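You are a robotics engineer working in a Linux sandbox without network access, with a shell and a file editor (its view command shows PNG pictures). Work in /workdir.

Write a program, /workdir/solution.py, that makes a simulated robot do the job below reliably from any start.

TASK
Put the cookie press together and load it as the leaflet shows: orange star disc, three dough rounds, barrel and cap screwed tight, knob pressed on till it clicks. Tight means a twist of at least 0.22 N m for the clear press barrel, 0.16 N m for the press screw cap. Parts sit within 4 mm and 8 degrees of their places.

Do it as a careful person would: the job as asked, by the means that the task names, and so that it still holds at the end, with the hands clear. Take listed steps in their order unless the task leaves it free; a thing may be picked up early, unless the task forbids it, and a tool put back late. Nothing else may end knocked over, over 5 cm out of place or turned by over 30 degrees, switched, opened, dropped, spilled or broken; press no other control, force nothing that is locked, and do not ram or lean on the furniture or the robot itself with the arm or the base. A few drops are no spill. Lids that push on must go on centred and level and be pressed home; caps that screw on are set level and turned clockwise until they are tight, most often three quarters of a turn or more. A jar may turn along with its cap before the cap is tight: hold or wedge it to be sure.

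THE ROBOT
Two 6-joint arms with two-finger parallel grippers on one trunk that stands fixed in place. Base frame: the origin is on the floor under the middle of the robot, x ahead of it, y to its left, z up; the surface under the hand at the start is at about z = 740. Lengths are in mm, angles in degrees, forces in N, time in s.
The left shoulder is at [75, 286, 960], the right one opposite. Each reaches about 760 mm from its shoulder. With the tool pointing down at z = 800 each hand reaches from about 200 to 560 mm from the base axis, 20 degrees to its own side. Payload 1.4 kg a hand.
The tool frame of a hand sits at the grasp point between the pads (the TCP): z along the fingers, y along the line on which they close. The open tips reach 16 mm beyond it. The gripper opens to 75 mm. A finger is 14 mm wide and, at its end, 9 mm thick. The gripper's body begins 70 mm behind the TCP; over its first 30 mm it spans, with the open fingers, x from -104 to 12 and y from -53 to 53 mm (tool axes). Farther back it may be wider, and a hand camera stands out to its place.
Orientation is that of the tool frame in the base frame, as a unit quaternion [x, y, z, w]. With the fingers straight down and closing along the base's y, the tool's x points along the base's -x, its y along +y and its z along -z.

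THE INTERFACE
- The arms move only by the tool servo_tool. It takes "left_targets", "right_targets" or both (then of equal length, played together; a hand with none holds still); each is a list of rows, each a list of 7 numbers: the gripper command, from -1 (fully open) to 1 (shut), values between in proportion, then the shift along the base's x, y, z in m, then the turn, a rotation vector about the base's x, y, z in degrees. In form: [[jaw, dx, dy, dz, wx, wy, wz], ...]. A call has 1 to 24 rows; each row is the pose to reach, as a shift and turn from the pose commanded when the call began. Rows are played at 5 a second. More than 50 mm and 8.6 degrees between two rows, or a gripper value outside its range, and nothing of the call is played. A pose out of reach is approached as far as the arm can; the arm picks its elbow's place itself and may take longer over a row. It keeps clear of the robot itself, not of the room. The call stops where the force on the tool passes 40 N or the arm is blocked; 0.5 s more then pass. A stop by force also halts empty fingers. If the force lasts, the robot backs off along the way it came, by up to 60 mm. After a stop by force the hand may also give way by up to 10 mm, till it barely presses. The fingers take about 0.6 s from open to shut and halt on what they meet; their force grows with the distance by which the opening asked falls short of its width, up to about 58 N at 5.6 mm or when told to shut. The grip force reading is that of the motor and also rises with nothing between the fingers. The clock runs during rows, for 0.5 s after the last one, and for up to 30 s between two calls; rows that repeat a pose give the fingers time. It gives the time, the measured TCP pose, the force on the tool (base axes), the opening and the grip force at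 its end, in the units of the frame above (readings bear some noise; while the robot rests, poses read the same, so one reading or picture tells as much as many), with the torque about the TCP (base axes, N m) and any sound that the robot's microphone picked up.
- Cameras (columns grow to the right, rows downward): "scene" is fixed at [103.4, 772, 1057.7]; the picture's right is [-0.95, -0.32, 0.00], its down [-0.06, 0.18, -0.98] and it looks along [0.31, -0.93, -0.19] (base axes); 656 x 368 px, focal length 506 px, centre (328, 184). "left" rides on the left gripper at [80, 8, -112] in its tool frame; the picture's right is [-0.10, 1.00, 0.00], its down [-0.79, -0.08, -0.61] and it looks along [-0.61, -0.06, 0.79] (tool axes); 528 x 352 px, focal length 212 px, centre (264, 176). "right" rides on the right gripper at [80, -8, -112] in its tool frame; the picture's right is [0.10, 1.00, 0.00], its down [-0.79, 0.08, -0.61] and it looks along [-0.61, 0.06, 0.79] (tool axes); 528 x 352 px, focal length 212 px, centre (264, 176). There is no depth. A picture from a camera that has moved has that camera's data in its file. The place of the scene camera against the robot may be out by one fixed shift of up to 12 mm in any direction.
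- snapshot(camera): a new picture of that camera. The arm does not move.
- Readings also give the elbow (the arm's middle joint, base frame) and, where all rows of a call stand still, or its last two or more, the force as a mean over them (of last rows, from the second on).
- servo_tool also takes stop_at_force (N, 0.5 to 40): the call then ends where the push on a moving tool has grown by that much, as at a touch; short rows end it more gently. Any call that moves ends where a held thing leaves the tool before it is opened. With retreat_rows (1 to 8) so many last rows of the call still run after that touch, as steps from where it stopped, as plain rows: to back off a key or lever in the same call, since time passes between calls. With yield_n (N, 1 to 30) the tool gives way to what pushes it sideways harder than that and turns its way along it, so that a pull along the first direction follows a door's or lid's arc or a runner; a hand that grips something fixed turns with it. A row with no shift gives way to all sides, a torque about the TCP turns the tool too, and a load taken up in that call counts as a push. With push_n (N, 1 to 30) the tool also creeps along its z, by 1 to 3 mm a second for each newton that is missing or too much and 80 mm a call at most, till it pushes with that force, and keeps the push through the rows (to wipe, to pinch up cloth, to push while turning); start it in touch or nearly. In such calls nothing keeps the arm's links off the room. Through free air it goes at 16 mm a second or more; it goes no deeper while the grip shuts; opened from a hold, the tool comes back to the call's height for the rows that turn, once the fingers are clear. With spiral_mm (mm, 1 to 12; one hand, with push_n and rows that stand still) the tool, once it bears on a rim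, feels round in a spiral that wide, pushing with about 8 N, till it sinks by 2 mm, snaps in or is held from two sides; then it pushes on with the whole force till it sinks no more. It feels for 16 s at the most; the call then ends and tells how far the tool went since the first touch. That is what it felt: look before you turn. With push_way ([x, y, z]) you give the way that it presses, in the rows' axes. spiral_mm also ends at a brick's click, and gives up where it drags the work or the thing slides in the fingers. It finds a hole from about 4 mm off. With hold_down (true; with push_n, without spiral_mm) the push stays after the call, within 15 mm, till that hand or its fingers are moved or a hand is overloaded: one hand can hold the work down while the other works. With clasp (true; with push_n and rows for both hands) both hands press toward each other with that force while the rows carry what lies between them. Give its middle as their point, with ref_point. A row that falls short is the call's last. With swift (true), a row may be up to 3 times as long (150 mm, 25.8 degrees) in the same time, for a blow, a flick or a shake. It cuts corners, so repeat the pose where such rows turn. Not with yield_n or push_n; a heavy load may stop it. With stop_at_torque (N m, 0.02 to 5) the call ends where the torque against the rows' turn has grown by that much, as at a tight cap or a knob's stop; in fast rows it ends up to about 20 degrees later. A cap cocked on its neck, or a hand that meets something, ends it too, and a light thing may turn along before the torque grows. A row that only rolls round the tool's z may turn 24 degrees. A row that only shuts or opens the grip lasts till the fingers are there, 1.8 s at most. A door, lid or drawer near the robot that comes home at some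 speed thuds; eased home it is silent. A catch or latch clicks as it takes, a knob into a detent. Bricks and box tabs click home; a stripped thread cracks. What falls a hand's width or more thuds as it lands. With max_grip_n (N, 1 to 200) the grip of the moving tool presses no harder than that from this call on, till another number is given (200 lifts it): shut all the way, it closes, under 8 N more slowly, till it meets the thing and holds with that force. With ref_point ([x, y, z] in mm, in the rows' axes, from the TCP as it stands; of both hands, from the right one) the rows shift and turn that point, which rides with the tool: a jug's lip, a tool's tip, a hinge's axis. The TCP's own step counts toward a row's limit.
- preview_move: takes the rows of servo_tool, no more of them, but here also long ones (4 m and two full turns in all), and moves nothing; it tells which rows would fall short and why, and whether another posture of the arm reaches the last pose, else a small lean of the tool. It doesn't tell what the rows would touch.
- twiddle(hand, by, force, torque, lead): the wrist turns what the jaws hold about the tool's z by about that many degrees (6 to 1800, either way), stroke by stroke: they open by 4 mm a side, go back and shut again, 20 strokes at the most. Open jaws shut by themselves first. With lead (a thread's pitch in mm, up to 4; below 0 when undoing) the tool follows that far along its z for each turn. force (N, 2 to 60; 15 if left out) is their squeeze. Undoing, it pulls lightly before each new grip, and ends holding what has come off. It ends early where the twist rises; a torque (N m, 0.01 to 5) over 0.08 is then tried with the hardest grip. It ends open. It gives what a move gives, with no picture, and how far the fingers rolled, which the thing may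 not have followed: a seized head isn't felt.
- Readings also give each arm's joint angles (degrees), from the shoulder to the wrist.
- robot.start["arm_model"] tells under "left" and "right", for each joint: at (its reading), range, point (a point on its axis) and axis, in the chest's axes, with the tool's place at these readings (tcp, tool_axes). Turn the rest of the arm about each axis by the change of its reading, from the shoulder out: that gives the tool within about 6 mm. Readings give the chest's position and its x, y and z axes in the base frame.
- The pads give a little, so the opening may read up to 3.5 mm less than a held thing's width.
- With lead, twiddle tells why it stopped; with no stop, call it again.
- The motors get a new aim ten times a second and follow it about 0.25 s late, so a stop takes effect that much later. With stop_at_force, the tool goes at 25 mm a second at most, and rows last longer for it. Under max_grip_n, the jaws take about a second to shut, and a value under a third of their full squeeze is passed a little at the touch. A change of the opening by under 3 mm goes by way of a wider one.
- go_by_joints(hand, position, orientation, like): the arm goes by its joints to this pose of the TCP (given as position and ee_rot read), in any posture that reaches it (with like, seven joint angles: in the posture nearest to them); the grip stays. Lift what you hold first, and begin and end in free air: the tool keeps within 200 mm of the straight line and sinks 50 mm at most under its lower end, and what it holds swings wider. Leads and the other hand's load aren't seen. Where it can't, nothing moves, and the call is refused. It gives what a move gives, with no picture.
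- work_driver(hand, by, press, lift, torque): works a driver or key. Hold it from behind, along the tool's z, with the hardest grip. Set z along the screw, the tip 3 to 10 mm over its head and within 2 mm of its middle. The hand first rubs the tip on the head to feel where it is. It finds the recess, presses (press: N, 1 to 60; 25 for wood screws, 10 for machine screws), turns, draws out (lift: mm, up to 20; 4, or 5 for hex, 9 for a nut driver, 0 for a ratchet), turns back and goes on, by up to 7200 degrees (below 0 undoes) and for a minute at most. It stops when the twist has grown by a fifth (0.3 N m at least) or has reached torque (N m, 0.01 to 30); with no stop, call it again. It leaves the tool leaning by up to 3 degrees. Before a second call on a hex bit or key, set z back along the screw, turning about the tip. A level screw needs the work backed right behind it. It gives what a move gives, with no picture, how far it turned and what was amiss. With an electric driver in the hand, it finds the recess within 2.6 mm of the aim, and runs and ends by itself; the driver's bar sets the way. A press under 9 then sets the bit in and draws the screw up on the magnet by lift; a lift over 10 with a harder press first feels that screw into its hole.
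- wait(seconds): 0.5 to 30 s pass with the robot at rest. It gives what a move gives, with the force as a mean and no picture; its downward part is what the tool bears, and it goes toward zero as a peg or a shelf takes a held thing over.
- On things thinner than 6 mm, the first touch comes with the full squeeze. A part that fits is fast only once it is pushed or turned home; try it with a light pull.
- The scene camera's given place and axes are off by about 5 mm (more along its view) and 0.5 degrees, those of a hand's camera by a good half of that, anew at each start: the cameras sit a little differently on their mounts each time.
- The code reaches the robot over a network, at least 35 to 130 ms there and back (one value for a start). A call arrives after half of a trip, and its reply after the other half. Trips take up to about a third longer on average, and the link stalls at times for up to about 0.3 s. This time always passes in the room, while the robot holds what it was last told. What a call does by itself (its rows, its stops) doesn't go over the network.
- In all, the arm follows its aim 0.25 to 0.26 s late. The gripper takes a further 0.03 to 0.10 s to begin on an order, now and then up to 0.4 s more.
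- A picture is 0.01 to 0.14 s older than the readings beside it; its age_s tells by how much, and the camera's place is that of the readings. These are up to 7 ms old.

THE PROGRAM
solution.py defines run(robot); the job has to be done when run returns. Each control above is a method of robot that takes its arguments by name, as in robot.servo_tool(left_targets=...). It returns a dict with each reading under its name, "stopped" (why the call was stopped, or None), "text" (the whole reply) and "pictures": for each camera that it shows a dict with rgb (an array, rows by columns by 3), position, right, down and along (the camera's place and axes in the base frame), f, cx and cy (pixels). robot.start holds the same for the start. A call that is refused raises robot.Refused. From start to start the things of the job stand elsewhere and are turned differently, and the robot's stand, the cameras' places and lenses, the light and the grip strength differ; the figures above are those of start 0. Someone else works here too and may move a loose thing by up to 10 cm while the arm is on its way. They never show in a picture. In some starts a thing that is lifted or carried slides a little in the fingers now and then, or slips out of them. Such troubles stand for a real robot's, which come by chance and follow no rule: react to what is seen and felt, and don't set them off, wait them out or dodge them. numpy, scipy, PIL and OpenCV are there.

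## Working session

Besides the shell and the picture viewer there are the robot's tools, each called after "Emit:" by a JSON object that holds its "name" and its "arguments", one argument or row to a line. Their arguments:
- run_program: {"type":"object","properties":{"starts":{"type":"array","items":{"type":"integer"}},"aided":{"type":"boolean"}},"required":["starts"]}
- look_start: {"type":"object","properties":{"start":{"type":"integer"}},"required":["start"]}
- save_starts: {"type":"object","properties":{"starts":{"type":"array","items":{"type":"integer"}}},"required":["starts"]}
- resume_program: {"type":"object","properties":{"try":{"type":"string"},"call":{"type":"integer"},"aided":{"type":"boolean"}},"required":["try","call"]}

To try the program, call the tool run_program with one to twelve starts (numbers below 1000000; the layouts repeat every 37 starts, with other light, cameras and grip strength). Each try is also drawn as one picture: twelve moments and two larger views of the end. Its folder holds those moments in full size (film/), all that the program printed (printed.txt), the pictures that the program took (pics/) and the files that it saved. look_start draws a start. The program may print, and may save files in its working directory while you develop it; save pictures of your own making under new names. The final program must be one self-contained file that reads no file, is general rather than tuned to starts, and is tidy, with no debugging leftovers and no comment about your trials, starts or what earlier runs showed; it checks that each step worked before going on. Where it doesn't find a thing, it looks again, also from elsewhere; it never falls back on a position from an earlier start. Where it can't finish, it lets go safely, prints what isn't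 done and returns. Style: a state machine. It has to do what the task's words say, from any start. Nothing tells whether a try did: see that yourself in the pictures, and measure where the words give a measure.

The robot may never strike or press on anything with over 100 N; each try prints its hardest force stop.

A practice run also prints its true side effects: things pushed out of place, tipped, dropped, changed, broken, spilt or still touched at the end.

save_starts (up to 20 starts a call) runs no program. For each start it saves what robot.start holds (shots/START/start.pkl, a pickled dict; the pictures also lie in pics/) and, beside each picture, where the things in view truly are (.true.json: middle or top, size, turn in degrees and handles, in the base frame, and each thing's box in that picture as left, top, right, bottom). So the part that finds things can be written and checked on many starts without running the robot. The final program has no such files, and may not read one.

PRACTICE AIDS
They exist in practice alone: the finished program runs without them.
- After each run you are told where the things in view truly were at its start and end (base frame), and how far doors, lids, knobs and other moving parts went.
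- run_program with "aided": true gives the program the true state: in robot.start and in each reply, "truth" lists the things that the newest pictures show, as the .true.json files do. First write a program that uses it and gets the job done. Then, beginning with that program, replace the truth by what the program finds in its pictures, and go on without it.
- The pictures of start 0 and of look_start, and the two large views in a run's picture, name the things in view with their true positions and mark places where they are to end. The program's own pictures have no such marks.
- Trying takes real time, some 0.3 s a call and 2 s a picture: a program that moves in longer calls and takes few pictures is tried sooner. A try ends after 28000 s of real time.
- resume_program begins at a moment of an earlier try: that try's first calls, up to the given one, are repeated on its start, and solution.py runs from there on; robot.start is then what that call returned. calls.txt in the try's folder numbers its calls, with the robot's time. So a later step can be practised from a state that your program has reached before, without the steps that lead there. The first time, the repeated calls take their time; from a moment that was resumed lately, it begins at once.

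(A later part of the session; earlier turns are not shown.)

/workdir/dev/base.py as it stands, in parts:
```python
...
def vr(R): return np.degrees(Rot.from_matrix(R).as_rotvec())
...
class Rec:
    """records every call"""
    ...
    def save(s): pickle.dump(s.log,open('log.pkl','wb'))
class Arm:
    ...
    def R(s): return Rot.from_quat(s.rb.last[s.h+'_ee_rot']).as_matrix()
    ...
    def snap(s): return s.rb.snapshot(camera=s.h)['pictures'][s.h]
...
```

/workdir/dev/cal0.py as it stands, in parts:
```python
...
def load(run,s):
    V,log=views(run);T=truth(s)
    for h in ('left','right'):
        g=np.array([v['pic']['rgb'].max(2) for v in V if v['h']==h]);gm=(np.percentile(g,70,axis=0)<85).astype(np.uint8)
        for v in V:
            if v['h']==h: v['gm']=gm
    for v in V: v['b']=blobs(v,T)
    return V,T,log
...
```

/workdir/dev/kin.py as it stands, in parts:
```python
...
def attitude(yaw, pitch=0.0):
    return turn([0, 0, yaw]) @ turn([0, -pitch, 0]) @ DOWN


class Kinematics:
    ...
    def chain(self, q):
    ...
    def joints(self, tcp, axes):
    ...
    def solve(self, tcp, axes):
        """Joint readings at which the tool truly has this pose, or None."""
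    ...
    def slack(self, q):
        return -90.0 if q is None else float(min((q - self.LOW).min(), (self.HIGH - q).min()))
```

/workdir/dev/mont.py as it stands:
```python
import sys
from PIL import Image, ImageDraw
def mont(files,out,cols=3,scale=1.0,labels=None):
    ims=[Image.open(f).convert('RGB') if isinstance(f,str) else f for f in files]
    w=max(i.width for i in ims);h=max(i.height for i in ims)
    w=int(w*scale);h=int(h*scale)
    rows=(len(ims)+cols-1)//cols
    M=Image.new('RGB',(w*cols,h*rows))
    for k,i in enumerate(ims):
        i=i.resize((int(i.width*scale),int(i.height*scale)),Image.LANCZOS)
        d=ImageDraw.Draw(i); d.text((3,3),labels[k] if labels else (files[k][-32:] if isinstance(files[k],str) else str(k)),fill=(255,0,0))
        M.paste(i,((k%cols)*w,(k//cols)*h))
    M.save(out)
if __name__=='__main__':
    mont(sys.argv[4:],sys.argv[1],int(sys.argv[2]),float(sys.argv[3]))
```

View /workdir/tmp/m.png

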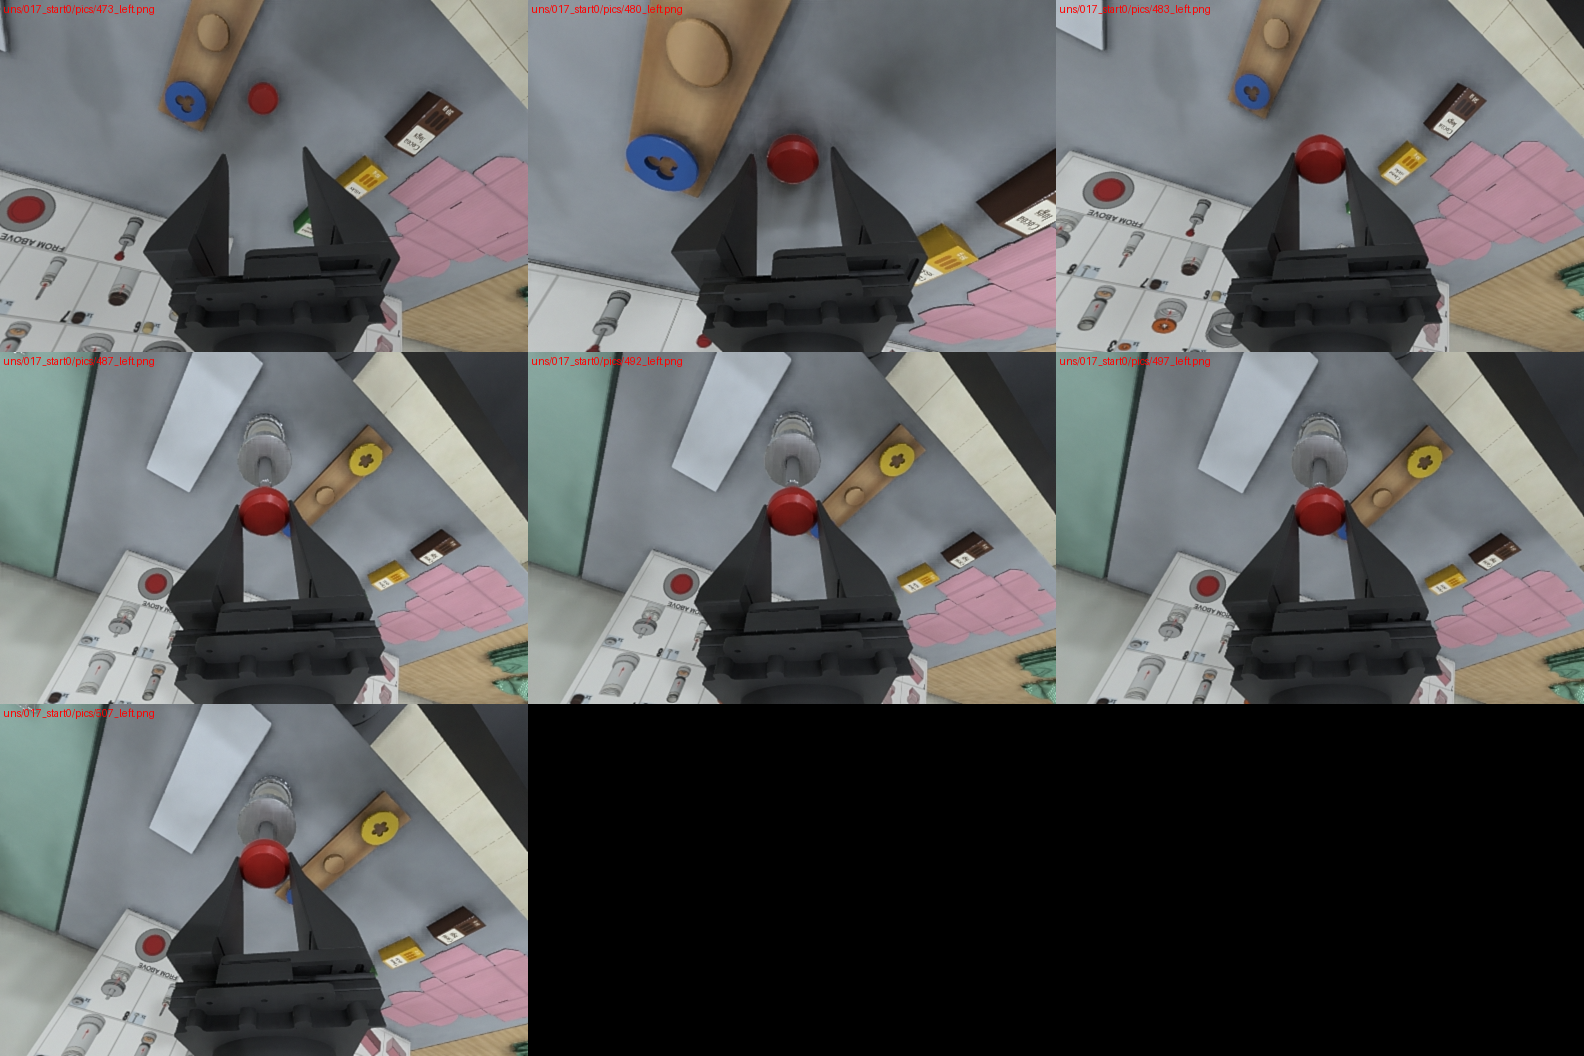

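```bash
cd /workdir; df -h /workdir | tail -1; du -sh runs; python3 - <<'EOF'
import pickle,numpy as np
from scipy.spatial.transform import Rotation as Rot
np.set_printoptions(precision=4,suppress=True)
for s in (0,1,2,3,7):
    S=pickle.load(open(f'shots/{s}/start.pkl','rb'))
    for h in ('left','right'):
        p=S['pictures'][h];R=Rot.from_quat(S[h+'_ee_rot']).as_matrix()
        print(s,h,S[h+'_position'],S[h+'_joint angles'],R.T@(np.array(p['position'])-S[h+'_position']),p['f'],p['cx'],p['cy'],R.T@p['along'])
print({k:v for k,v in p.items() if k!='rgb'},S['right_ee_rot'],S.keys())
EOF
cat dev/fing1.py; ps aux | head -20
```

```text
/dev/vda        252G  1.8G   80G   3% /
240M	runs
0 left [263.4, 69.4, 989.6] [42.9, 14.5, 0.0, 86.1, 79.3, 89.7, 42.8] [  79.5387    7.6737 -111.1897] 211.8 264.0 176.0 [-0.6088 -0.0577  0.7912]
0 right [338.1, -203.8, 960.6] [16.5, 14.2, 0.0, 93.0, 72.9, 89.9, 16.7] [  80.0069   -8.1366 -111.5565] 211.8 264.0 176.0 [-0.6086  0.0601  0.7912]
1 left [319.3, 95.3, 961.1] [33.9, 20.7, 0.0, 84.3, 74.9, 89.8, 33.8] [  80.7333    7.9323 -111.2333] 211.8 264.0 176.0 [-0.6085 -0.058   0.7914]
1 right [323.7, -223.9, 960.8] [13.8, 10.3, 0.0, 97.8, 72.4, 89.8, 13.9] [  80.0784   -7.5359 -111.378 ] 211.8 264.0 176.0 [-0.6078  0.0604  0.7918]
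2 left [330.0, 217.7, 960.4] [14.7, 11.6, 0.0, 96.2, 72.3, 90.1, 14.8] [  80.6224    8.0224 -111.1232] 211.8 264.0 176.0 [-0.6105 -0.0595  0.7899]
2 right [306.7, -126.4, 961.3] [30.8, 15.3, 0.0, 91.6, 73.8, 89.9, 30.5] [  79.7654   -7.5729 -111.5778] 211.8 264.0 176.0 [-0.6096  0.0585  0.7905]
3 left [268.9, 49.5, 995.8] [44.8, 18.6, 0.0, 79.2, 82.0, 90.1, 44.7] [  80.6722    7.7382 -111.0235] 211.8 264.0 176.0 [-0.6104 -0.0593  0.7899]
3 right [279.5, -182.6, 1019.5] [23.9, 4.0, 0.0, 91.4, 84.4, 89.8, 24.0] [  79.7615   -7.3901 -111.7056] 211.8 264.0 176.0 [-0.6095  0.0605  0.7904]
7 left [296.2, 409.6, 958.7] [-21.1, 6.0, 0.0, 103.1, 70.4, 90.5, -20.9] [  79.2055    7.9502 -111.1918] 211.8 264.0 176.0 [-0.6086 -0.0596  0.7911]
7 right [319.3, -276.7, 960.8] [4.3, 7.2, 0.0, 101.3, 71.5, 89.9, 4.4] [  80.0833   -8.3372 -111.5167] 211.8 264.0 176.0 [-0.6093  0.0601  0.7906]
{'position': array([ 239.2, -285.1, 1072.3]), 'right': array([-0.0968,  0.9953,  0.0016]), 'down': array([0.7869, 0.0756, 0.6124]), 'along': array([ 0.6094,  0.0605, -0.7905]), 'f': 211.8, 'cx': 264.0, 'cy': 176.0, 'age_s': 0.047} [0.001, 1.0, 0.001, 0.0] dict_keys(['stopped', 'text', 't', 'left_position', 'left_ee_rot', 'left_wrist_force', 'left_torque', 'left_gripper_width', 'left_gripper_force', 'left_joint angles', 'left_elbow', 'right_position', 'right_ee_rot', 'right_wrist_force', 'right_torque', 'right_gripper_width', 'right_gripper_force', 'right_joint angles', 'right_elbow', 'chest position', 'chest axes', 'pictures', 'arm_model'])
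from fing0 import *
# vertices (x,u,z)
OUT=np.array([[7,2.5,14.],[8,7.5,-13],[9,22,-48],[10,22,-58]]);INN=np.array([[-8,0,13.],[-48,0,-30]]);TIP=np.array([[5,0.5,16.],[5,1.5,16]])
def pts(OUT,INN,TIP,w):
    P=[];T=[];S=[]
    for s in(-1,1):
        for L,side,ns in((OUT,1,[8,10,4]),(INN,-1,[14]),(TIP,2,[1])):
            for a,b,n in zip(L[:-1],L[1:],ns):
                for t in (np.arange(n)+1)/(n+1):
                    p=a+(b-a)*t;P.append([p[0],s*(w/2+p[1]),p[2]]);T.append((b-a)*[1,s,1]);S.append([0,s*side,0] if side<2 else [0,0,1])
    return np.array(P),np.array(T)/np.linalg.norm(T,axis=1)[:,None],np.array(S)
def search(G,P,T,S,pc,Rc,reach):
    uv=proj(P,pc,Rc);t=proj(P+T*.1,pc,Rc)-uv;n=t[:,::-1]*[1,-1];n/=np.linalg.norm(n,axis=1)[:,None]
    n*=np.sign(((proj(P+S*.1,pc,Rc)-uv)*n).sum(1))[:,None]
    d=np.arange(-reach-1,reach+1.01,.25);Q=uv[:,None]+d[None,:,None]*n[:,None]-.5
    pr=map_coordinates(G,[Q[...,1],Q[...,0]],order=3);g=pr[:,4:]-pr[:,:-4];dd=d[2:-2]
    sc=g/(pr[:,:-4]+15);k=np.clip(sc.argmax(1),4,g.shape[1]-5);i=np.arange(len(k))
    k=k-3+np.stack([g[i,k+j] for j in range(-3,4)],1).argmax(1)
    a,b,c=g[i,k-1],g[i,k],g[i,k+1];off=dd[k]+.25*np.clip(.5*(a-c)/np.minimum(a-2*b+c,-1e-6),-1,1)
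    return uv+off[:,None]*n,n,b
ims=[(h,d['pictures'][h]['rgb'].astype(float).mean(2),75.) for d in D for h in MT]
X=np.zeros((len(ims),6))
def cam(h,x): return MT[h][0]+x[:3],rv(x[3:])@MT[h][1]
def un(g): 
    return g[:12].reshape(4,3),np.array([[g[12],0,13],[g[13],0,-30]]),np.array([[g[14],.5,16],[g[14],1.5,16]])
g=np.r_[OUT.ravel(),-8,-48,5.];g0=g.copy()
for it,reach in enumerate((10,7,4,3,2,2,2)):
    M=pts(*un(g),75.);obs=[search(G,*M,*cam(h,x),reach) for (h,G,w),x in zip(ims,X)]
    def res(g,x,i):
        P=pts(*un(g),75.)[0];e,n,b=obs[i];return ((proj(P,*cam(ims[i][0],x))-e)*n).sum(1)
    for _ in range(2):
      n=len(ims);N=len(g)+6*n;H=np.zeros((N,N));B=np.zeros(N);rs=[]
      Pg=[pts(*un(g+1e-3*e),75.)[0] for e in np.eye(len(g))];P0=pts(*un(g),75.)[0]
      for i in range(n):
        e,nn,b=obs[i];f=lambda P,x:((proj(P,*cam(ims[i][0],x))-e)*nn).sum(1)
        r=f(P0,X[i]);J=np.array([(f(P,X[i])-r)/1e-3 for P in Pg]+[(f(P0,X[i]+1e-3*u)-r)/1e-3 for u in np.eye(6)]).T
        w=(b>8)/(1+(r/(reach*.15))**2)/.3**2;ix=np.r_[np.arange(len(g)),len(g)+6*i+np.arange(6)]
        H[np.ix_(ix,ix)]+=J.T@(J*w[:,None]);B[ix]+=J.T@(w*r);rs.append(r)
      pw=np.r_[np.tile([1/2.,1/3,1/3],4),.1,.1,.3,np.tile([1/2.]*3+[1/.25]*3,n)]**2;pw[2]=pw[11]=1e4
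      dx=-np.linalg.solve(H+np.diag(pw),B+pw*np.r_[g-g0,X.ravel()]);g=g+dx[:len(g)];X=X+dx[len(g):].reshape(n,6)
    print(it,np.median(np.abs(rs)),g)
print(X.mean(0),X.std(0));print(np.median(rs,0)[:37]);print('left0',X[0],'right0',X[1],'left5',X[10],'right5',X[11])
pickle.dump((g,X),open('/workdir/tmp/fing.pkl','wb'))
o=[]
for i in(0,1,2,3):
    im=cv2.resize(ims[i][1][130:290,90:440].astype(np.uint8),None,fx=3,fy=3,interpolation=cv2.INTER_CUBIC);im=cv2.cvtColor(im,cv2.COLOR_GRAY2BGR)
    for u in proj(pts(*un(g),75.)[0],*cam(ims[i][0],X[i])): cv2.circle(im,tuple(((u-[90,130])*3-.5).round().astype(int)),1,(0,0,255),-1)
    o.append(im)
cv2.imwrite('/workdir/tmp/m.png',np.vstack([np.hstack(o[:2]),np.hstack(o[2:])]))
USER       PID %CPU %MEM    VSZ   RSS TTY      STAT START   TIME COMMAND
root         1  0.4  0.3  67124 12816 ?        S<Ll 08:08   0:22 /process_api --firecracker-init --addr 0.0.0.0:2024 --max-ws-buffer-size 32768 --block-local-connections --log-vsock-port 5002 --control-vsock-port 5001 --listen-vsock-port 2024 --tcp-readiness-only --auth-required
root         2  0.0  0.0      0     0 ?        S    08:08   0:00 [kthreadd]
root         3  0.0  0.0      0     0 ?        S    08:08   0:00 [pool_workqueue_release]
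root         4  0.0  0.0      0     0 ?        I<   08:08   0:00 [kworker/R-rcu_gp]
root         5  0.0  0.0      0     0 ?        I<   08:08   0:00 [kworker/R-sync_wq]
root         6  0.0  0.0      0     0 ?        I<   08:08   0:00 [kworker/R-kvfree_rcu_reclaim]
root         7  0.0  0.0      0     0 ?        I<   08:08   0:00 [kworker/R-slub_flushwq]
root         8  0.0  0.0      0     0 ?        I<   08:08   0:00 [kworker/R-netns]
root        10  0.0  0.0      0     0 ?        I<   08:08   0:00 [kworker/0:0H-kblockd]
root        12  0.0  0.0      0     0 ?        I    08:08   0:00 [kworker/u8:0-flush-254:0]
root        13  0.0  0.0      0     0 ?        I<   08:08   0:00 [kworker/R-mm_percpu_wq]
root        14  0.0  0.0      0     0 ?        S    08:08   0:00 [ksoftirqd/0]
root        15  0.0  0.0      0     0 ?        I    08:08   0:00 [rcu_preempt]
root        16  0.0  0.0      0     0 ?        S    08:08   0:00 [rcu_exp_par_gp_kthread_worker/0]
root        17  0.0  0.0      0     0 ?        S    08:08   0:00 [rcu_exp_gp_kthread_worker]
root        18  0.0  0.0      0     0 ?        S    08:08   0:00 [migration/0]
root        19  0.0  0.0      0     0 ?        I<   08:08   0:00 [kworker/R-vmap_drain]
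root        20  0.0  0.0      0     0 ?        I<   08:08   0:00 [kworker/R-vmap_drain_helpers]
root        21  0.0  0.0      0     0 ?        S    08:08   0:00 [cpuhp/0]
```

```bash
cd /workdir; cat > solution.py <<'EOF'
import sys; sys.path.insert(0,'/workdir/dev')
from base import *
from kin import *
SURVEY=[(330,300,990,0,0),(400,260,980,-5,30),(470,130,930,-100,15),(350,70,980,-35,25),(270,90,960,-60,-5),(400,10,920,30,5),(300,150,910,10,12)]
PARK=(230,390,1000,25,0)
def run(robot):
    rb=Rec(robot)
    H={h:(Arm(rb,h),Kinematics(s),s) for h,s in(('left',1),('right',-1))}
    def go(h,P):
        A,K,s=H[h];x,y,z,yaw,pitch=P
        q1=K.solve(np.array([x,y*s,z],float),attitude(yaw*s,pitch));assert K.slack(q1)>0,(P,q1)
        q0=K.joints(A.p,A.R)
        a,b=K.chain(q0),K.chain(q1)
        n=int(max(np.linalg.norm(a[0]-b[0])/36,np.linalg.norm(vr(b[1]@a[1].T))/7.5))+1
        ps=[K.chain(q0+(q1-q0)*i/n)[:2] for i in range(1,n+1)];ps.append(ps[-1])
        while ps:
            rb.servo_tool(**{h+'_targets':[[-1.]+[float(v) for v in(*(p-A.p)/1000,*vr(R@A.R.T))] for p,R in ps[:21]]});ps=ps[21:]
    try:
        go('right',PARK)
        for h in H:
            for P in SURVEY: go(h,P);H[h][0].snap()
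            if h=='left': go(h,PARK)
        rb.snapshot(camera='scene')
    finally: rb.save()
EOF
python3 - <<'EOF'
import sys; sys.path.insert(0,'/workdir')
from solution import *
K=Kinematics(1)
for x,y,z,yaw,pitch in SURVEY+[PARK]:
    q=K.solve(np.array([x,y,z],float),attitude(yaw,pitch));print(q,K.slack(q))
EOF
```

```text
[-0.   8.9 92.1 78.4 90.  -0. ] 9.561428381543138
[  7.   -2.7 109.   42.8  91.    1.7] 45.241759776244926
[ 22.5  39.   61.4  75.6  75.4 -77.1] 12.418776755669654
[38.7  7.6 96.7 49.8 91.6  3.4] 38.20207646891185
[ 47.4  19.2  87.   78.2  91.1 -12.5] 9.83048488858185
[37.  43.5 56.5 77.3 94.6 66.9] 10.721888124601094
[ 30.9   3.  116.1  51.2  97.8  40.3] 36.817516238122764
[-27.4  -7.8 106.9  80.5  90.   -2.4] 7.513766030838795
```

Emit:
{"name": "run_program", "arguments": {
  "starts": [1,2,3,4,7,9,13,21],
  "aided": true
}}

```text
start 1: the program ran to its end; ended at 39 s after 31 calls; force stops 0; side effects: none; picture: runs/018_start1/film.png
truly, at the start (base frame, mm): press foot ring middle [346.0, -60.0, 752.0], turned 25.0 degrees; orange star disc middle [356.0, 92.0, 760.0], turned -91.0 degrees; cocoa dough round middle [277.0, -237.0, 755.0], turned 75.0 degrees; vanilla dough round middle [268.0, 4.0, 752.0], turned 9.0 degrees; cocoa dough round middle [452.0, -15.0, 752.0], turned -141.0 degrees; press plunger middle [419.0, 244.0, 785.0], turned 63.0 degrees; clear press barrel middle [507.0, -277.0, 787.0], turned 51.0 degrees; press screw cap middle [554.0, -149.0, 748.0], turned 169.0 degrees; red press knob middle [587.0, 148.0, 754.0], turned -43.0 degrees; yellow flower disc middle [276.0, 93.0, 760.0], turned -91.0 degrees; wooden disc rest middle [356.0, 92.0, 749.0], turned -91.0 degrees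; small white board middle [363.0, -186.0, 743.0], turned -90.0 degrees; blue clover disc middle [436.0, 90.0, 760.0], turned -91.0 degrees; brown carton middle [288.0, 314.0, 754.0], turned -86.0 degrees; yellow carton middle [398.0, 314.0, 754.0], turned -95.0 degrees; clear square lid middle [333.0, -472.0, 760.0], turned -90.0 degrees
truly, at the end (base frame, mm): press foot ring middle [346.0, -60.0, 752.0], turned 25.0 degrees; orange star disc middle [356.0, 92.0, 760.0], turned -91.0 degrees; cocoa dough round middle [277.0, -237.0, 755.0], turned 75.0 degrees; vanilla dough round middle [268.0, 4.0, 752.0], turned 9.0 degrees; cocoa dough round middle [452.0, -15.0, 752.0], turned -141.0 degrees; press plunger middle [419.0, 244.0, 785.0], turned 63.0 degrees; clear press barrel middle [507.0, -277.0, 787.0], turned 51.0 degrees; press screw cap middle [554.0, -149.0, 748.0], turned 169.0 degrees; red press knob middle [587.0, 148.0, 754.0], turned -43.0 degrees; small white board middle [363.0, -186.0, 743.0], turned -90.0 degrees; brown carton middle [288.0, 314.0, 754.0], turned -86.0 degrees; yellow flower disc middle [276.0, 93.0, 760.0], turned -91.0 degrees; pink cookie mailer right front ear middle [271.0, 497.0, 741.0], turned to -0.0 degrees (shut 90.0, open 0.0); pink cookie mailer right inner wall middle [350.0, 423.0, 741.0], turned to -0.0 degrees (shut 90.0, open 0.0); wooden disc rest middle [356.0, 92.0, 749.0], turned -91.0 degrees; pink cookie mailer right wall top middle [350.0, 454.0, 741.0], turned to -0.0 degrees (shut 90.0, open 0.0)
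truly, parts that move: pink cookie mailer right inner wall turns from 90 (shut) to 0 (open) degrees: -0 at the start, -0 to -0 on the way, -0 at the end; pink cookie mailer right wall top turns from 90 (shut) to 0 (open) degrees: -0 at the start, -0 to -0 on the way, -0 at the end; pink cookie mailer right outer wall turns from 90 (shut) to 0 (open) degrees: -0 at the start, -0 to -0 on the way, -0 at the end; pink cookie mailer right front ear turns from 90 (shut) to 0 (open) degrees: -0 at the start, -0 to -0 on the way, -0 at the end

start 2: the program ran to its end; ended at 38 s after 31 calls; force stops 0; side effects: none; picture: runs/018_start2/film.png
truly, at the start (base frame, mm): press foot ring middle [522.0, 28.0, 752.0], turned -71.0 degrees; orange star disc middle [558.0, 171.0, 760.0], turned -90.0 degrees; cocoa dough round middle [410.0, -169.0, 752.0], turned -38.0 degrees; vanilla dough round middle [499.0, -175.0, 752.0], turned -98.0 degrees; cocoa dough round middle [435.0, 88.0, 752.0], turned 126.0 degrees; press plunger middle [744.0, 221.0, 785.0], turned 84.0 degrees; clear press barrel middle [676.0, 58.0, 787.0], turned 87.0 degrees; press screw cap middle [745.0, -153.0, 748.0], turned 110.0 degrees; red press knob middle [490.0, 244.0, 754.0], turned -20.0 degrees; yellow flower disc middle [478.0, 170.0, 760.0], turned -90.0 degrees; wooden disc rest middle [558.0, 171.0, 749.0], turned -90.0 degrees; brown carton middle [488.0, 414.0, 754.0], turned -86.0 degrees; small white board middle [563.0, -86.0, 743.0], turned -90.0 degrees; blue clover disc middle [638.0, 171.0, 760.0], turned -90.0 degrees; yellow carton middle [598.0, 414.0, 754.0], turned -95.0 degrees; clear square lid middle [533.0, -372.0, 760.0], turned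 -90.0 degrees
truly, at the end (base frame, mm): press foot ring middle [522.0, 28.0, 752.0], turned -71.0 degrees; orange star disc middle [558.0, 171.0, 760.0], turned -90.0 degrees; cocoa dough round middle [410.0, -169.0, 752.0], turned -38.0 degrees; vanilla dough round middle [499.0, -175.0, 752.0], turned -98.0 degrees; cocoa dough round middle [435.0, 88.0, 752.0], turned 126.0 degrees; press plunger middle [744.0, 221.0, 785.0], turned 84.0 degrees; clear press barrel middle [676.0, 58.0, 787.0], turned 87.0 degrees; press screw cap middle [745.0, -153.0, 748.0], turned 110.0 degrees; red press knob middle [490.0, 244.0, 754.0], turned -20.0 degrees; small white board middle [563.0, -86.0, 743.0], turned -90.0 degrees; brown carton middle [488.0, 414.0, 754.0], turned -86.0 degrees; clear square lid middle [533.0, -372.0, 760.0], turned -90.0 degrees; yellow flower disc middle [478.0, 170.0, 760.0], turned -90.0 degrees; pink cookie mailer right front ear middle [471.0, 597.0, 741.0], turned to -0.0 degrees (shut 90.0, open 0.0); pink cookie mailer right inner wall middle [550.0, 523.0, 741.0], turned to -0.0 degrees (shut 90.0, open 0.0); wooden disc rest middle [558.0, 171.0, 749.0], turned -90.0 degrees
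truly, parts that move: pink cookie mailer right inner wall turns from 90 (shut) to 0 (open) degrees: -0 at the start, -0 to -0 on the way, -0 at the end; pink cookie mailer right front ear turns from 90 (shut) to 0 (open) degrees: -0 at the start, -0 to -0 on the way, -0 at the end; pink cookie mailer right wall top turns from 90 (shut) to 0 (open) degrees: -0 at the start, -0 to -0 on the way, -0 at the end

start 3: the program ran to its end; ended at 40 s after 31 calls; force stops 0; side effects: none; picture: runs/018_start3/film.png
truly, at the start (base frame, mm): press foot ring middle [365.0, -30.0, 752.0], turned -159.0 degrees; orange star disc middle [504.0, 82.0, 760.0], turned -101.0 degrees; cocoa dough round middle [377.0, -202.0, 758.0], turned -125.0 degrees; vanilla dough round middle [690.0, -89.0, 752.0], turned -173.0 degrees; cocoa dough round middle [473.0, -230.0, 758.0], turned 51.0 degrees; press plunger middle [446.0, -62.0, 785.0], turned 80.0 degrees; clear press barrel middle [624.0, -262.0, 787.0], turned 159.0 degrees; press screw cap middle [603.0, -53.0, 748.0], turned -98.0 degrees; red press knob middle [693.0, 60.0, 754.0], turned 53.0 degrees; yellow flower disc middle [425.0, 97.0, 760.0], turned -101.0 degrees; small white board middle [456.0, -191.0, 743.0], turned -109.0 degrees; wooden disc rest middle [504.0, 82.0, 749.0], turned -101.0 degrees; brown carton middle [388.0, 314.0, 754.0], turned -86.0 degrees; blue clover disc middle [583.0, 68.0, 760.0], turned -101.0 degrees; clear square lid middle [433.0, -472.0, 760.0], turned -90.0 degrees; yellow carton middle [498.0, 314.0, 754.0], turned -95.0 degrees
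truly, at the end (base frame, mm): press foot ring middle [365.0, -30.0, 752.0], turned -159.0 degrees; orange star disc middle [504.0, 82.0, 760.0], turned -101.0 degrees; cocoa dough round middle [377.0, -202.0, 758.0], turned -125.0 degrees; vanilla dough round middle [690.0, -89.0, 752.0], turned -173.0 degrees; cocoa dough round middle [473.0, -230.0, 758.0], turned 51.0 degrees; press plunger middle [446.0, -62.0, 785.0], turned 80.0 degrees; clear press barrel middle [624.0, -262.0, 787.0], turned 159.0 degrees; press screw cap middle [603.0, -53.0, 748.0], turned -98.0 degrees; red press knob middle [693.0, 60.0, 754.0], turned 53.0 degrees; small white board middle [456.0, -191.0, 743.0], turned -109.0 degrees; brown carton middle [388.0, 314.0, 754.0], turned -86.0 degrees; pink cookie mailer right front ear middle [371.0, 497.0, 741.0], turned to -0.0 degrees (shut 90.0, open 0.0); yellow flower disc middle [425.0, 97.0, 760.0], turned -101.0 degrees; pink cookie mailer right inner wall middle [450.0, 423.0, 741.0], turned to -0.0 degrees (shut 90.0, open 0.0); pink cookie mailer right wall top middle [450.0, 454.0, 741.0], turned to -0.0 degrees (shut 90.0, open 0.0); wooden disc rest middle [504.0, 82.0, 749.0], turned -101.0 degrees
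truly, parts that move: pink cookie mailer right inner wall turns from 90 (shut) to 0 (open) degrees: -0 at the start, -0 to -0 on the way, -0 at the end; pink cookie mailer right wall top turns from 90 (shut) to 0 (open) degrees: -0 at the start, -0 to -0 on the way, -0 at the end; pink cookie mailer right front ear turns from 90 (shut) to 0 (open) degrees: -0 at the start, -0 to -0 on the way, -0 at the end; pink cookie mailer right outer wall turns from 90 (shut) to 0 (open) degrees: -0 at the start, -0 to -0 on the way, -0 at the end; pink cookie mailer front wall turns from 90 (shut) to 0 (open) degrees: 0 at the start, 0 to 0 on the way, 0 at the end

start 4: the program ran to its end; ended at 40 s after 31 calls; force stops 0; side effects: none; picture: runs/018_start4/film.png
truly, at the start (base frame, mm): press foot ring middle [505.0, -165.0, 752.0], turned 11.0 degrees; orange star disc middle [299.0, 96.0, 760.0], turned -86.0 degrees; cocoa dough round middle [461.0, -71.0, 752.0], turned -158.0 degrees; vanilla dough round middle [309.0, -210.0, 755.0], turned -151.0 degrees; cocoa dough round middle [214.0, -50.0, 752.0], turned -136.0 degrees; press plunger middle [361.0, -13.0, 785.0], turned 47.0 degrees; clear press barrel middle [363.0, 198.0, 787.0], turned -139.0 degrees; press screw cap middle [515.0, 47.0, 748.0], turned 12.0 degrees; red press knob middle [505.0, 168.0, 754.0], turned 9.0 degrees; blue clover disc middle [379.0, 101.0, 760.0], turned -86.0 degrees; wooden disc rest middle [299.0, 96.0, 749.0], turned -86.0 degrees; yellow flower disc middle [219.0, 90.0, 760.0], turned -86.0 degrees; small white board middle [306.0, -158.0, 743.0], turned -86.0 degrees; yellow carton middle [348.0, 364.0, 754.0], turned -95.0 degrees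; brown carton middle [238.0, 364.0, 754.0], turned -86.0 degrees; clear square lid middle [283.0, -422.0, 760.0], turned -90.0 degrees
truly, at the end (base frame, mm): press foot ring middle [505.0, -165.0, 752.0], turned 11.0 degrees; orange star disc middle [299.0, 96.0, 760.0], turned -86.0 degrees; cocoa dough round middle [461.0, -71.0, 752.0], turned -158.0 degrees; vanilla dough round middle [309.0, -210.0, 755.0], turned -151.0 degrees; cocoa dough round middle [214.0, -50.0, 752.0], turned -136.0 degrees; press plunger middle [361.0, -13.0, 785.0], turned 47.0 degrees; clear press barrel middle [363.0, 198.0, 787.0], turned -139.0 degrees; press screw cap middle [515.0, 47.0, 748.0], turned 12.0 degrees; red press knob middle [505.0, 168.0, 754.0], turned 9.0 degrees; small white board middle [306.0, -158.0, 743.0], turned -86.0 degrees; brown carton middle [238.0, 364.0, 754.0], turned -86.0 degrees; yellow carton middle [348.0, 364.0, 754.0], turned -95.0 degrees; pink cookie mailer right inner wall middle [300.0, 473.0, 741.0], turned to -0.0 degrees (shut 90.0, open 0.0); pink cookie mailer right wall top middle [300.0, 504.0, 741.0], turned to -0.0 degrees (shut 90.0, open 0.0); yellow flower disc middle [219.0, 90.0, 760.0], turned -86.0 degrees; wooden disc rest middle [299.0, 96.0, 749.0], turned -86.0 degrees
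truly, parts that move: pink cookie mailer right inner wall turns from 90 (shut) to 0 (open) degrees: -0 at the start, -0 to -0 on the way, -0 at the end; pink cookie mailer right wall top turns from 90 (shut) to 0 (open) degrees: -0 at the start, -0 to -0 on the way, -0 at the end; pink cookie mailer right outer wall turns from 90 (shut) to 0 (open) degrees: -0 at the start, -0 to -0 on the way, -0 at the end; pink cookie mailer right front ear turns from 90 (shut) to 0 (open) degrees: -0 at the start, -0 to -0 on the way, -0 at the end

start 7: the program ran to its end; ended at 39 s after 31 calls; force stops 0; side effects: none; picture: runs/018_start7/film.png
truly, at the start (base frame, mm): press foot ring middle [542.0, -117.0, 752.0], turned -72.0 degrees; orange star disc middle [328.0, 76.0, 760.0], turned -58.0 degrees; cocoa dough round middle [272.0, -275.0, 756.0], turned 100.0 degrees; vanilla dough round middle [298.0, -196.0, 758.0], turned 29.0 degrees; cocoa dough round middle [363.0, -78.0, 752.0], turned -25.0 degrees; press plunger middle [508.0, 5.0, 785.0], turned 10.0 degrees; clear press barrel middle [503.0, 82.0, 787.0], turned -177.0 degrees; press screw cap middle [488.0, -241.0, 748.0], turned -7.0 degrees; red press knob middle [241.0, -114.0, 754.0], turned 34.0 degrees; pink cookie mailer right inner wall middle [300.0, 423.0, 741.0], turned to -0.0 degrees (shut 90.0, open 0.0); pink cookie mailer right wall top middle [300.0, 454.0, 741.0], turned to -0.0 degrees (shut 90.0, open 0.0); small white board middle [292.0, -220.0, 743.0], turned -78.0 degrees; pink cookie mailer right outer wall middle [300.0, 486.0, 741.0], turned to -0.0 degrees (shut 90.0, open 0.0); yellow carton middle [348.0, 314.0, 754.0], turned -95.0 degrees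; brown carton middle [238.0, 314.0, 754.0], turned -86.0 degrees; pink cookie mailer right front ear middle [221.0, 497.0, 741.0], turned to -0.0 degrees (shut 90.0, open 0.0)
truly, at the end (base frame, mm): press foot ring middle [542.0, -117.0, 752.0], turned -72.0 degrees; orange star disc middle [328.0, 76.0, 760.0], turned -58.0 degrees; cocoa dough round middle [272.0, -275.0, 756.0], turned 100.0 degrees; vanilla dough round middle [298.0, -196.0, 758.0], turned 29.0 degrees; cocoa dough round middle [363.0, -78.0, 752.0], turned -25.0 degrees; press plunger middle [508.0, 5.0, 785.0], turned 10.0 degrees; clear press barrel middle [503.0, 82.0, 787.0], turned -177.0 degrees; press screw cap middle [488.0, -241.0, 748.0], turned -7.0 degrees; red press knob middle [241.0, -114.0, 754.0], turned 34.0 degrees; small white board middle [292.0, -220.0, 743.0], turned -78.0 degrees; yellow flower disc middle [261.0, 33.0, 760.0], turned -58.0 degrees; brown carton middle [238.0, 314.0, 754.0], turned -86.0 degrees; pink cookie mailer right inner wall middle [300.0, 423.0, 741.0], turned to -0.0 degrees (shut 90.0, open 0.0); pink cookie mailer right wall top middle [300.0, 454.0, 741.0], turned to -0.0 degrees (shut 90.0, open 0.0); pink cookie mailer right front ear middle [221.0, 497.0, 741.0], turned to -0.0 degrees (shut 90.0, open 0.0); wooden disc rest middle [328.0, 76.0, 749.0], turned -58.0 degrees
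truly, parts that move: pink cookie mailer right inner wall turns from 90 (shut) to 0 (open) degrees: -0 at the start, -0 to -0 on the way, -0 at the end; pink cookie mailer right wall top turns from 90 (shut) to 0 (open) degrees: -0 at the start, -0 to -0 on the way, -0 at the end; pink cookie mailer right outer wall turns from 90 (shut) to 0 (open) degrees: -0 at the start, -0 to -0 on the way, -0 at the end; pink cookie mailer right front ear turns from 90 (shut) to 0 (open) degrees: -0 at the start, -0 to -0 on the way, -0 at the end; pink cookie mailer right back ear turns from 90 (shut) to 0 (open) degrees: 0 at the start, 0 to 0 on the way, 0 at the end

start 9: the program ran to its end; ended at 39 s after 31 calls; force stops 0; side effects: none; picture: runs/018_start9/film.png
truly, at the start (base frame, mm): press foot ring middle [624.0, -19.0, 752.0], turned -56.0 degrees; orange star disc middle [418.0, 14.0, 760.0], turned -90.0 degrees; cocoa dough round middle [500.0, -147.0, 752.0], turned 22.0 degrees; vanilla dough round middle [373.0, -182.0, 755.0], turned 167.0 degrees; cocoa dough round middle [532.0, -320.0, 752.0], turned -30.0 degrees; press plunger middle [553.0, 160.0, 785.0], turned -58.0 degrees; clear press barrel middle [394.0, -112.0, 787.0], turned 170.0 degrees; press screw cap middle [635.0, -178.0, 748.0], turned -76.0 degrees; red press knob middle [503.0, 85.0, 754.0], turned 91.0 degrees; pink cookie mailer right front ear middle [321.0, 447.0, 741.0], turned to -0.0 degrees (shut 90.0, open 0.0); pink cookie mailer right outer wall middle [400.0, 436.0, 741.0], turned to -0.0 degrees (shut 90.0, open 0.0); pink cookie mailer right wall top middle [400.0, 404.0, 741.0], turned to -0.0 degrees (shut 90.0, open 0.0); pink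 cookie mailer right inner wall middle [400.0, 373.0, 741.0], turned to -0.0 degrees (shut 90.0, open 0.0); pink cookie mailer front wall middle [320.0, 559.0, 741.0], turned to 0.0 degrees (shut 90.0, open 0.0); small white board middle [413.0, -236.0, 743.0], turned -90.0 degrees; brown carton middle [338.0, 264.0, 754.0], turned -86.0 degrees
truly, at the end (base frame, mm): press foot ring middle [624.0, -19.0, 752.0], turned -56.0 degrees; orange star disc middle [418.0, 14.0, 760.0], turned -90.0 degrees; cocoa dough round middle [500.0, -147.0, 752.0], turned 22.0 degrees; vanilla dough round middle [373.0, -182.0, 755.0], turned 167.0 degrees; cocoa dough round middle [532.0, -320.0, 752.0], turned -30.0 degrees; press plunger middle [553.0, 160.0, 785.0], turned -58.0 degrees; clear press barrel middle [394.0, -112.0, 787.0], turned 170.0 degrees; press screw cap middle [635.0, -178.0, 748.0], turned -76.0 degrees; red press knob middle [503.0, 85.0, 754.0], turned 91.0 degrees; yellow flower disc middle [338.0, 14.0, 760.0], turned -90.0 degrees; small white board middle [413.0, -236.0, 743.0], turned -90.0 degrees; wooden disc rest middle [418.0, 14.0, 749.0], turned -90.0 degrees; pink cookie mailer right front ear middle [321.0, 447.0, 741.0], turned to -0.0 degrees (shut 90.0, open 0.0); blue clover disc middle [498.0, 14.0, 760.0], turned -90.0 degrees; brown carton middle [338.0, 264.0, 754.0], turned -86.0 degrees; pink cookie mailer right wall top middle [400.0, 404.0, 741.0], turned to -0.0 degrees (shut 90.0, open 0.0)
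truly, parts that move: pink cookie mailer right front ear turns from 90 (shut) to 0 (open) degrees: -0 at the start, -0 to -0 on the way, -0 at the end; pink cookie mailer right outer wall turns from 90 (shut) to 0 (open) degrees: -0 at the start, -0 to -0 on the way, -0 at the end; pink cookie mailer right wall top turns from 90 (shut) to 0 (open) degrees: -0 at the start, -0 to -0 on the way, -0 at the end; pink cookie mailer right inner wall turns from 90 (shut) to 0 (open) degrees: -0 at the start, -0 to -0 on the way, -0 at the end; pink cookie mailer front wall turns from 90 (shut) to 0 (open) degrees: 0 at the start, 0 to 0 on the way, 0 at the end; pink cookie mailer right back ear turns from 90 (shut) to 0 (open) degrees: 0 at the start, 0 to 0 on the way, 0 at the end

start 13: the program ran to its end; ended at 40 s after 31 calls; force stops 0; side effects: none; picture: runs/018_start13/film.png
truly, at the start (base frame, mm): press foot ring middle [509.0, 322.0, 752.0], turned -71.0 degrees; orange star disc middle [467.0, 201.0, 760.0], turned -84.0 degrees; cocoa dough round middle [476.0, -114.0, 752.0], turned -10.0 degrees; vanilla dough round middle [431.0, -7.0, 758.0], turned -111.0 degrees; cocoa dough round middle [626.0, 171.0, 752.0], turned 68.0 degrees; press plunger middle [515.0, 114.0, 785.0], turned 119.0 degrees; clear press barrel middle [426.0, 94.0, 787.0], turned 40.0 degrees; press screw cap middle [686.0, -106.0, 748.0], turned 154.0 degrees; red press knob middle [689.0, 344.0, 754.0], turned -126.0 degrees; yellow flower disc middle [388.0, 192.0, 760.0], turned -84.0 degrees; wooden disc rest middle [467.0, 201.0, 749.0], turned -84.0 degrees; brown carton middle [388.0, 464.0, 754.0], turned -86.0 degrees; small white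 board middle [504.0, -15.0, 743.0], turned -100.0 degrees; blue clover disc middle [547.0, 210.0, 760.0], turned -84.0 degrees; yellow carton middle [498.0, 464.0, 754.0], turned -95.0 degrees; clear square lid middle [433.0, -322.0, 760.0], turned -90.0 degrees
truly, at the end (base frame, mm): press foot ring middle [509.0, 322.0, 752.0], turned -71.0 degrees; orange star disc middle [467.0, 201.0, 760.0], turned -84.0 degrees; cocoa dough round middle [476.0, -114.0, 752.0], turned -10.0 degrees; vanilla dough round middle [431.0, -7.0, 758.0], turned -111.0 degrees; cocoa dough round middle [626.0, 171.0, 752.0], turned 68.0 degrees; press plunger middle [515.0, 114.0, 785.0], turned 119.0 degrees; clear press barrel middle [426.0, 94.0, 787.0], turned 40.0 degrees; press screw cap middle [686.0, -106.0, 748.0], turned 154.0 degrees; red press knob middle [689.0, 344.0, 754.0], turned -126.0 degrees; clear square lid middle [433.0, -322.0, 760.0], turned -90.0 degrees; small white board middle [504.0, -15.0, 743.0], turned -100.0 degrees; brown carton middle [388.0, 464.0, 754.0], turned -86.0 degrees; yellow flower disc middle [388.0, 192.0, 760.0], turned -84.0 degrees; yellow carton middle [498.0, 464.0, 754.0], turned -95.0 degrees; pink cookie mailer right inner wall middle [450.0, 573.0, 741.0], turned to -0.0 degrees (shut 90.0, open 0.0); wooden disc rest middle [467.0, 201.0, 749.0], turned -84.0 degrees
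truly, parts that move: pink cookie mailer right inner wall turns from 90 (shut) to 0 (open) degrees: -0 at the start, -0 to -0 on the way, -0 at the end; pink cookie mailer right front ear turns from 90 (shut) to 0 (open) degrees: -0 at the start, -0 to -0 on the way, -0 at the end

start 21: the program ran to its end; ended at 37 s after 31 calls; force stops 0; side effects: none; picture: runs/018_start21/film.png
truly, at the start (base frame, mm): press foot ring middle [275.0, 280.0, 752.0], turned -164.0 degrees; orange star disc middle [367.0, 180.0, 760.0], turned -85.0 degrees; cocoa dough round middle [532.0, -94.0, 752.0], turned 164.0 degrees; vanilla dough round middle [251.0, -82.0, 758.0], turned -109.0 degrees; cocoa dough round middle [340.0, 41.0, 752.0], turned -49.0 degrees; press plunger middle [551.0, 182.0, 785.0], turned -161.0 degrees; clear press barrel middle [210.0, 84.0, 787.0], turned 58.0 degrees; press screw cap middle [451.0, 54.0, 748.0], turned -82.0 degrees; red press knob middle [530.0, 80.0, 754.0], turned -162.0 degrees; clear square lid middle [333.0, -322.0, 760.0], turned -90.0 degrees; yellow flower disc middle [287.0, 172.0, 760.0], turned -85.0 degrees; clear gift box middle [333.0, -522.0, 758.0], turned -90.0 degrees; wooden disc rest middle [367.0, 180.0, 749.0], turned -85.0 degrees; brown carton middle [288.0, 464.0, 754.0], turned -86.0 degrees; red divider strip middle [466.0, -427.0, 760.0], turned -90.0 degrees; blue clover disc middle [446.0, 187.0, 760.0], turned -85.0 degrees
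truly, at the end (base frame, mm): press foot ring middle [275.0, 280.0, 752.0], turned -164.0 degrees; orange star disc middle [367.0, 180.0, 760.0], turned -85.0 degrees; cocoa dough round middle [532.0, -94.0, 752.0], turned 164.0 degrees; vanilla dough round middle [251.0, -82.0, 758.0], turned -109.0 degrees; cocoa dough round middle [340.0, 41.0, 752.0], turned -49.0 degrees; press plunger middle [551.0, 182.0, 785.0], turned -161.0 degrees; clear press barrel middle [210.0, 84.0, 787.0], turned 58.0 degrees; press screw cap middle [451.0, 54.0, 748.0], turned -82.0 degrees; red press knob middle [530.0, 80.0, 754.0], turned -162.0 degrees; small white board middle [367.0, -75.0, 743.0], turned -75.0 degrees; clear square lid middle [333.0, -322.0, 760.0], turned -90.0 degrees; brown carton middle [288.0, 464.0, 754.0], turned -86.0 degrees; yellow carton middle [398.0, 464.0, 754.0], turned -95.0 degrees; pink cookie mailer right inner wall middle [350.0, 573.0, 741.0], turned to -0.0 degrees (shut 90.0, open 0.0); yellow flower disc middle [287.0, 172.0, 760.0], turned -85.0 degrees; pink cookie mailer right wall top middle [350.0, 604.0, 741.0], turned to -0.0 degrees (shut 90.0, open 0.0)
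truly, parts that move: pink cookie mailer right inner wall turns from 90 (shut) to 0 (open) degrees: -0 at the start, -0 to -0 on the way, -0 at the end; pink cookie mailer right wall top turns from 90 (shut) to 0 (open) degrees: -0 at the start, -0 to -0 on the way, -0 at the end
```

```bash
cd /workdir; python3 dev/mont.py tmp/m.png 4 0.8 $(ls runs/018_start3/pics/*_left.png) $(ls runs/018_start3/pics/*_right.png)
```

```text
(no output)
```

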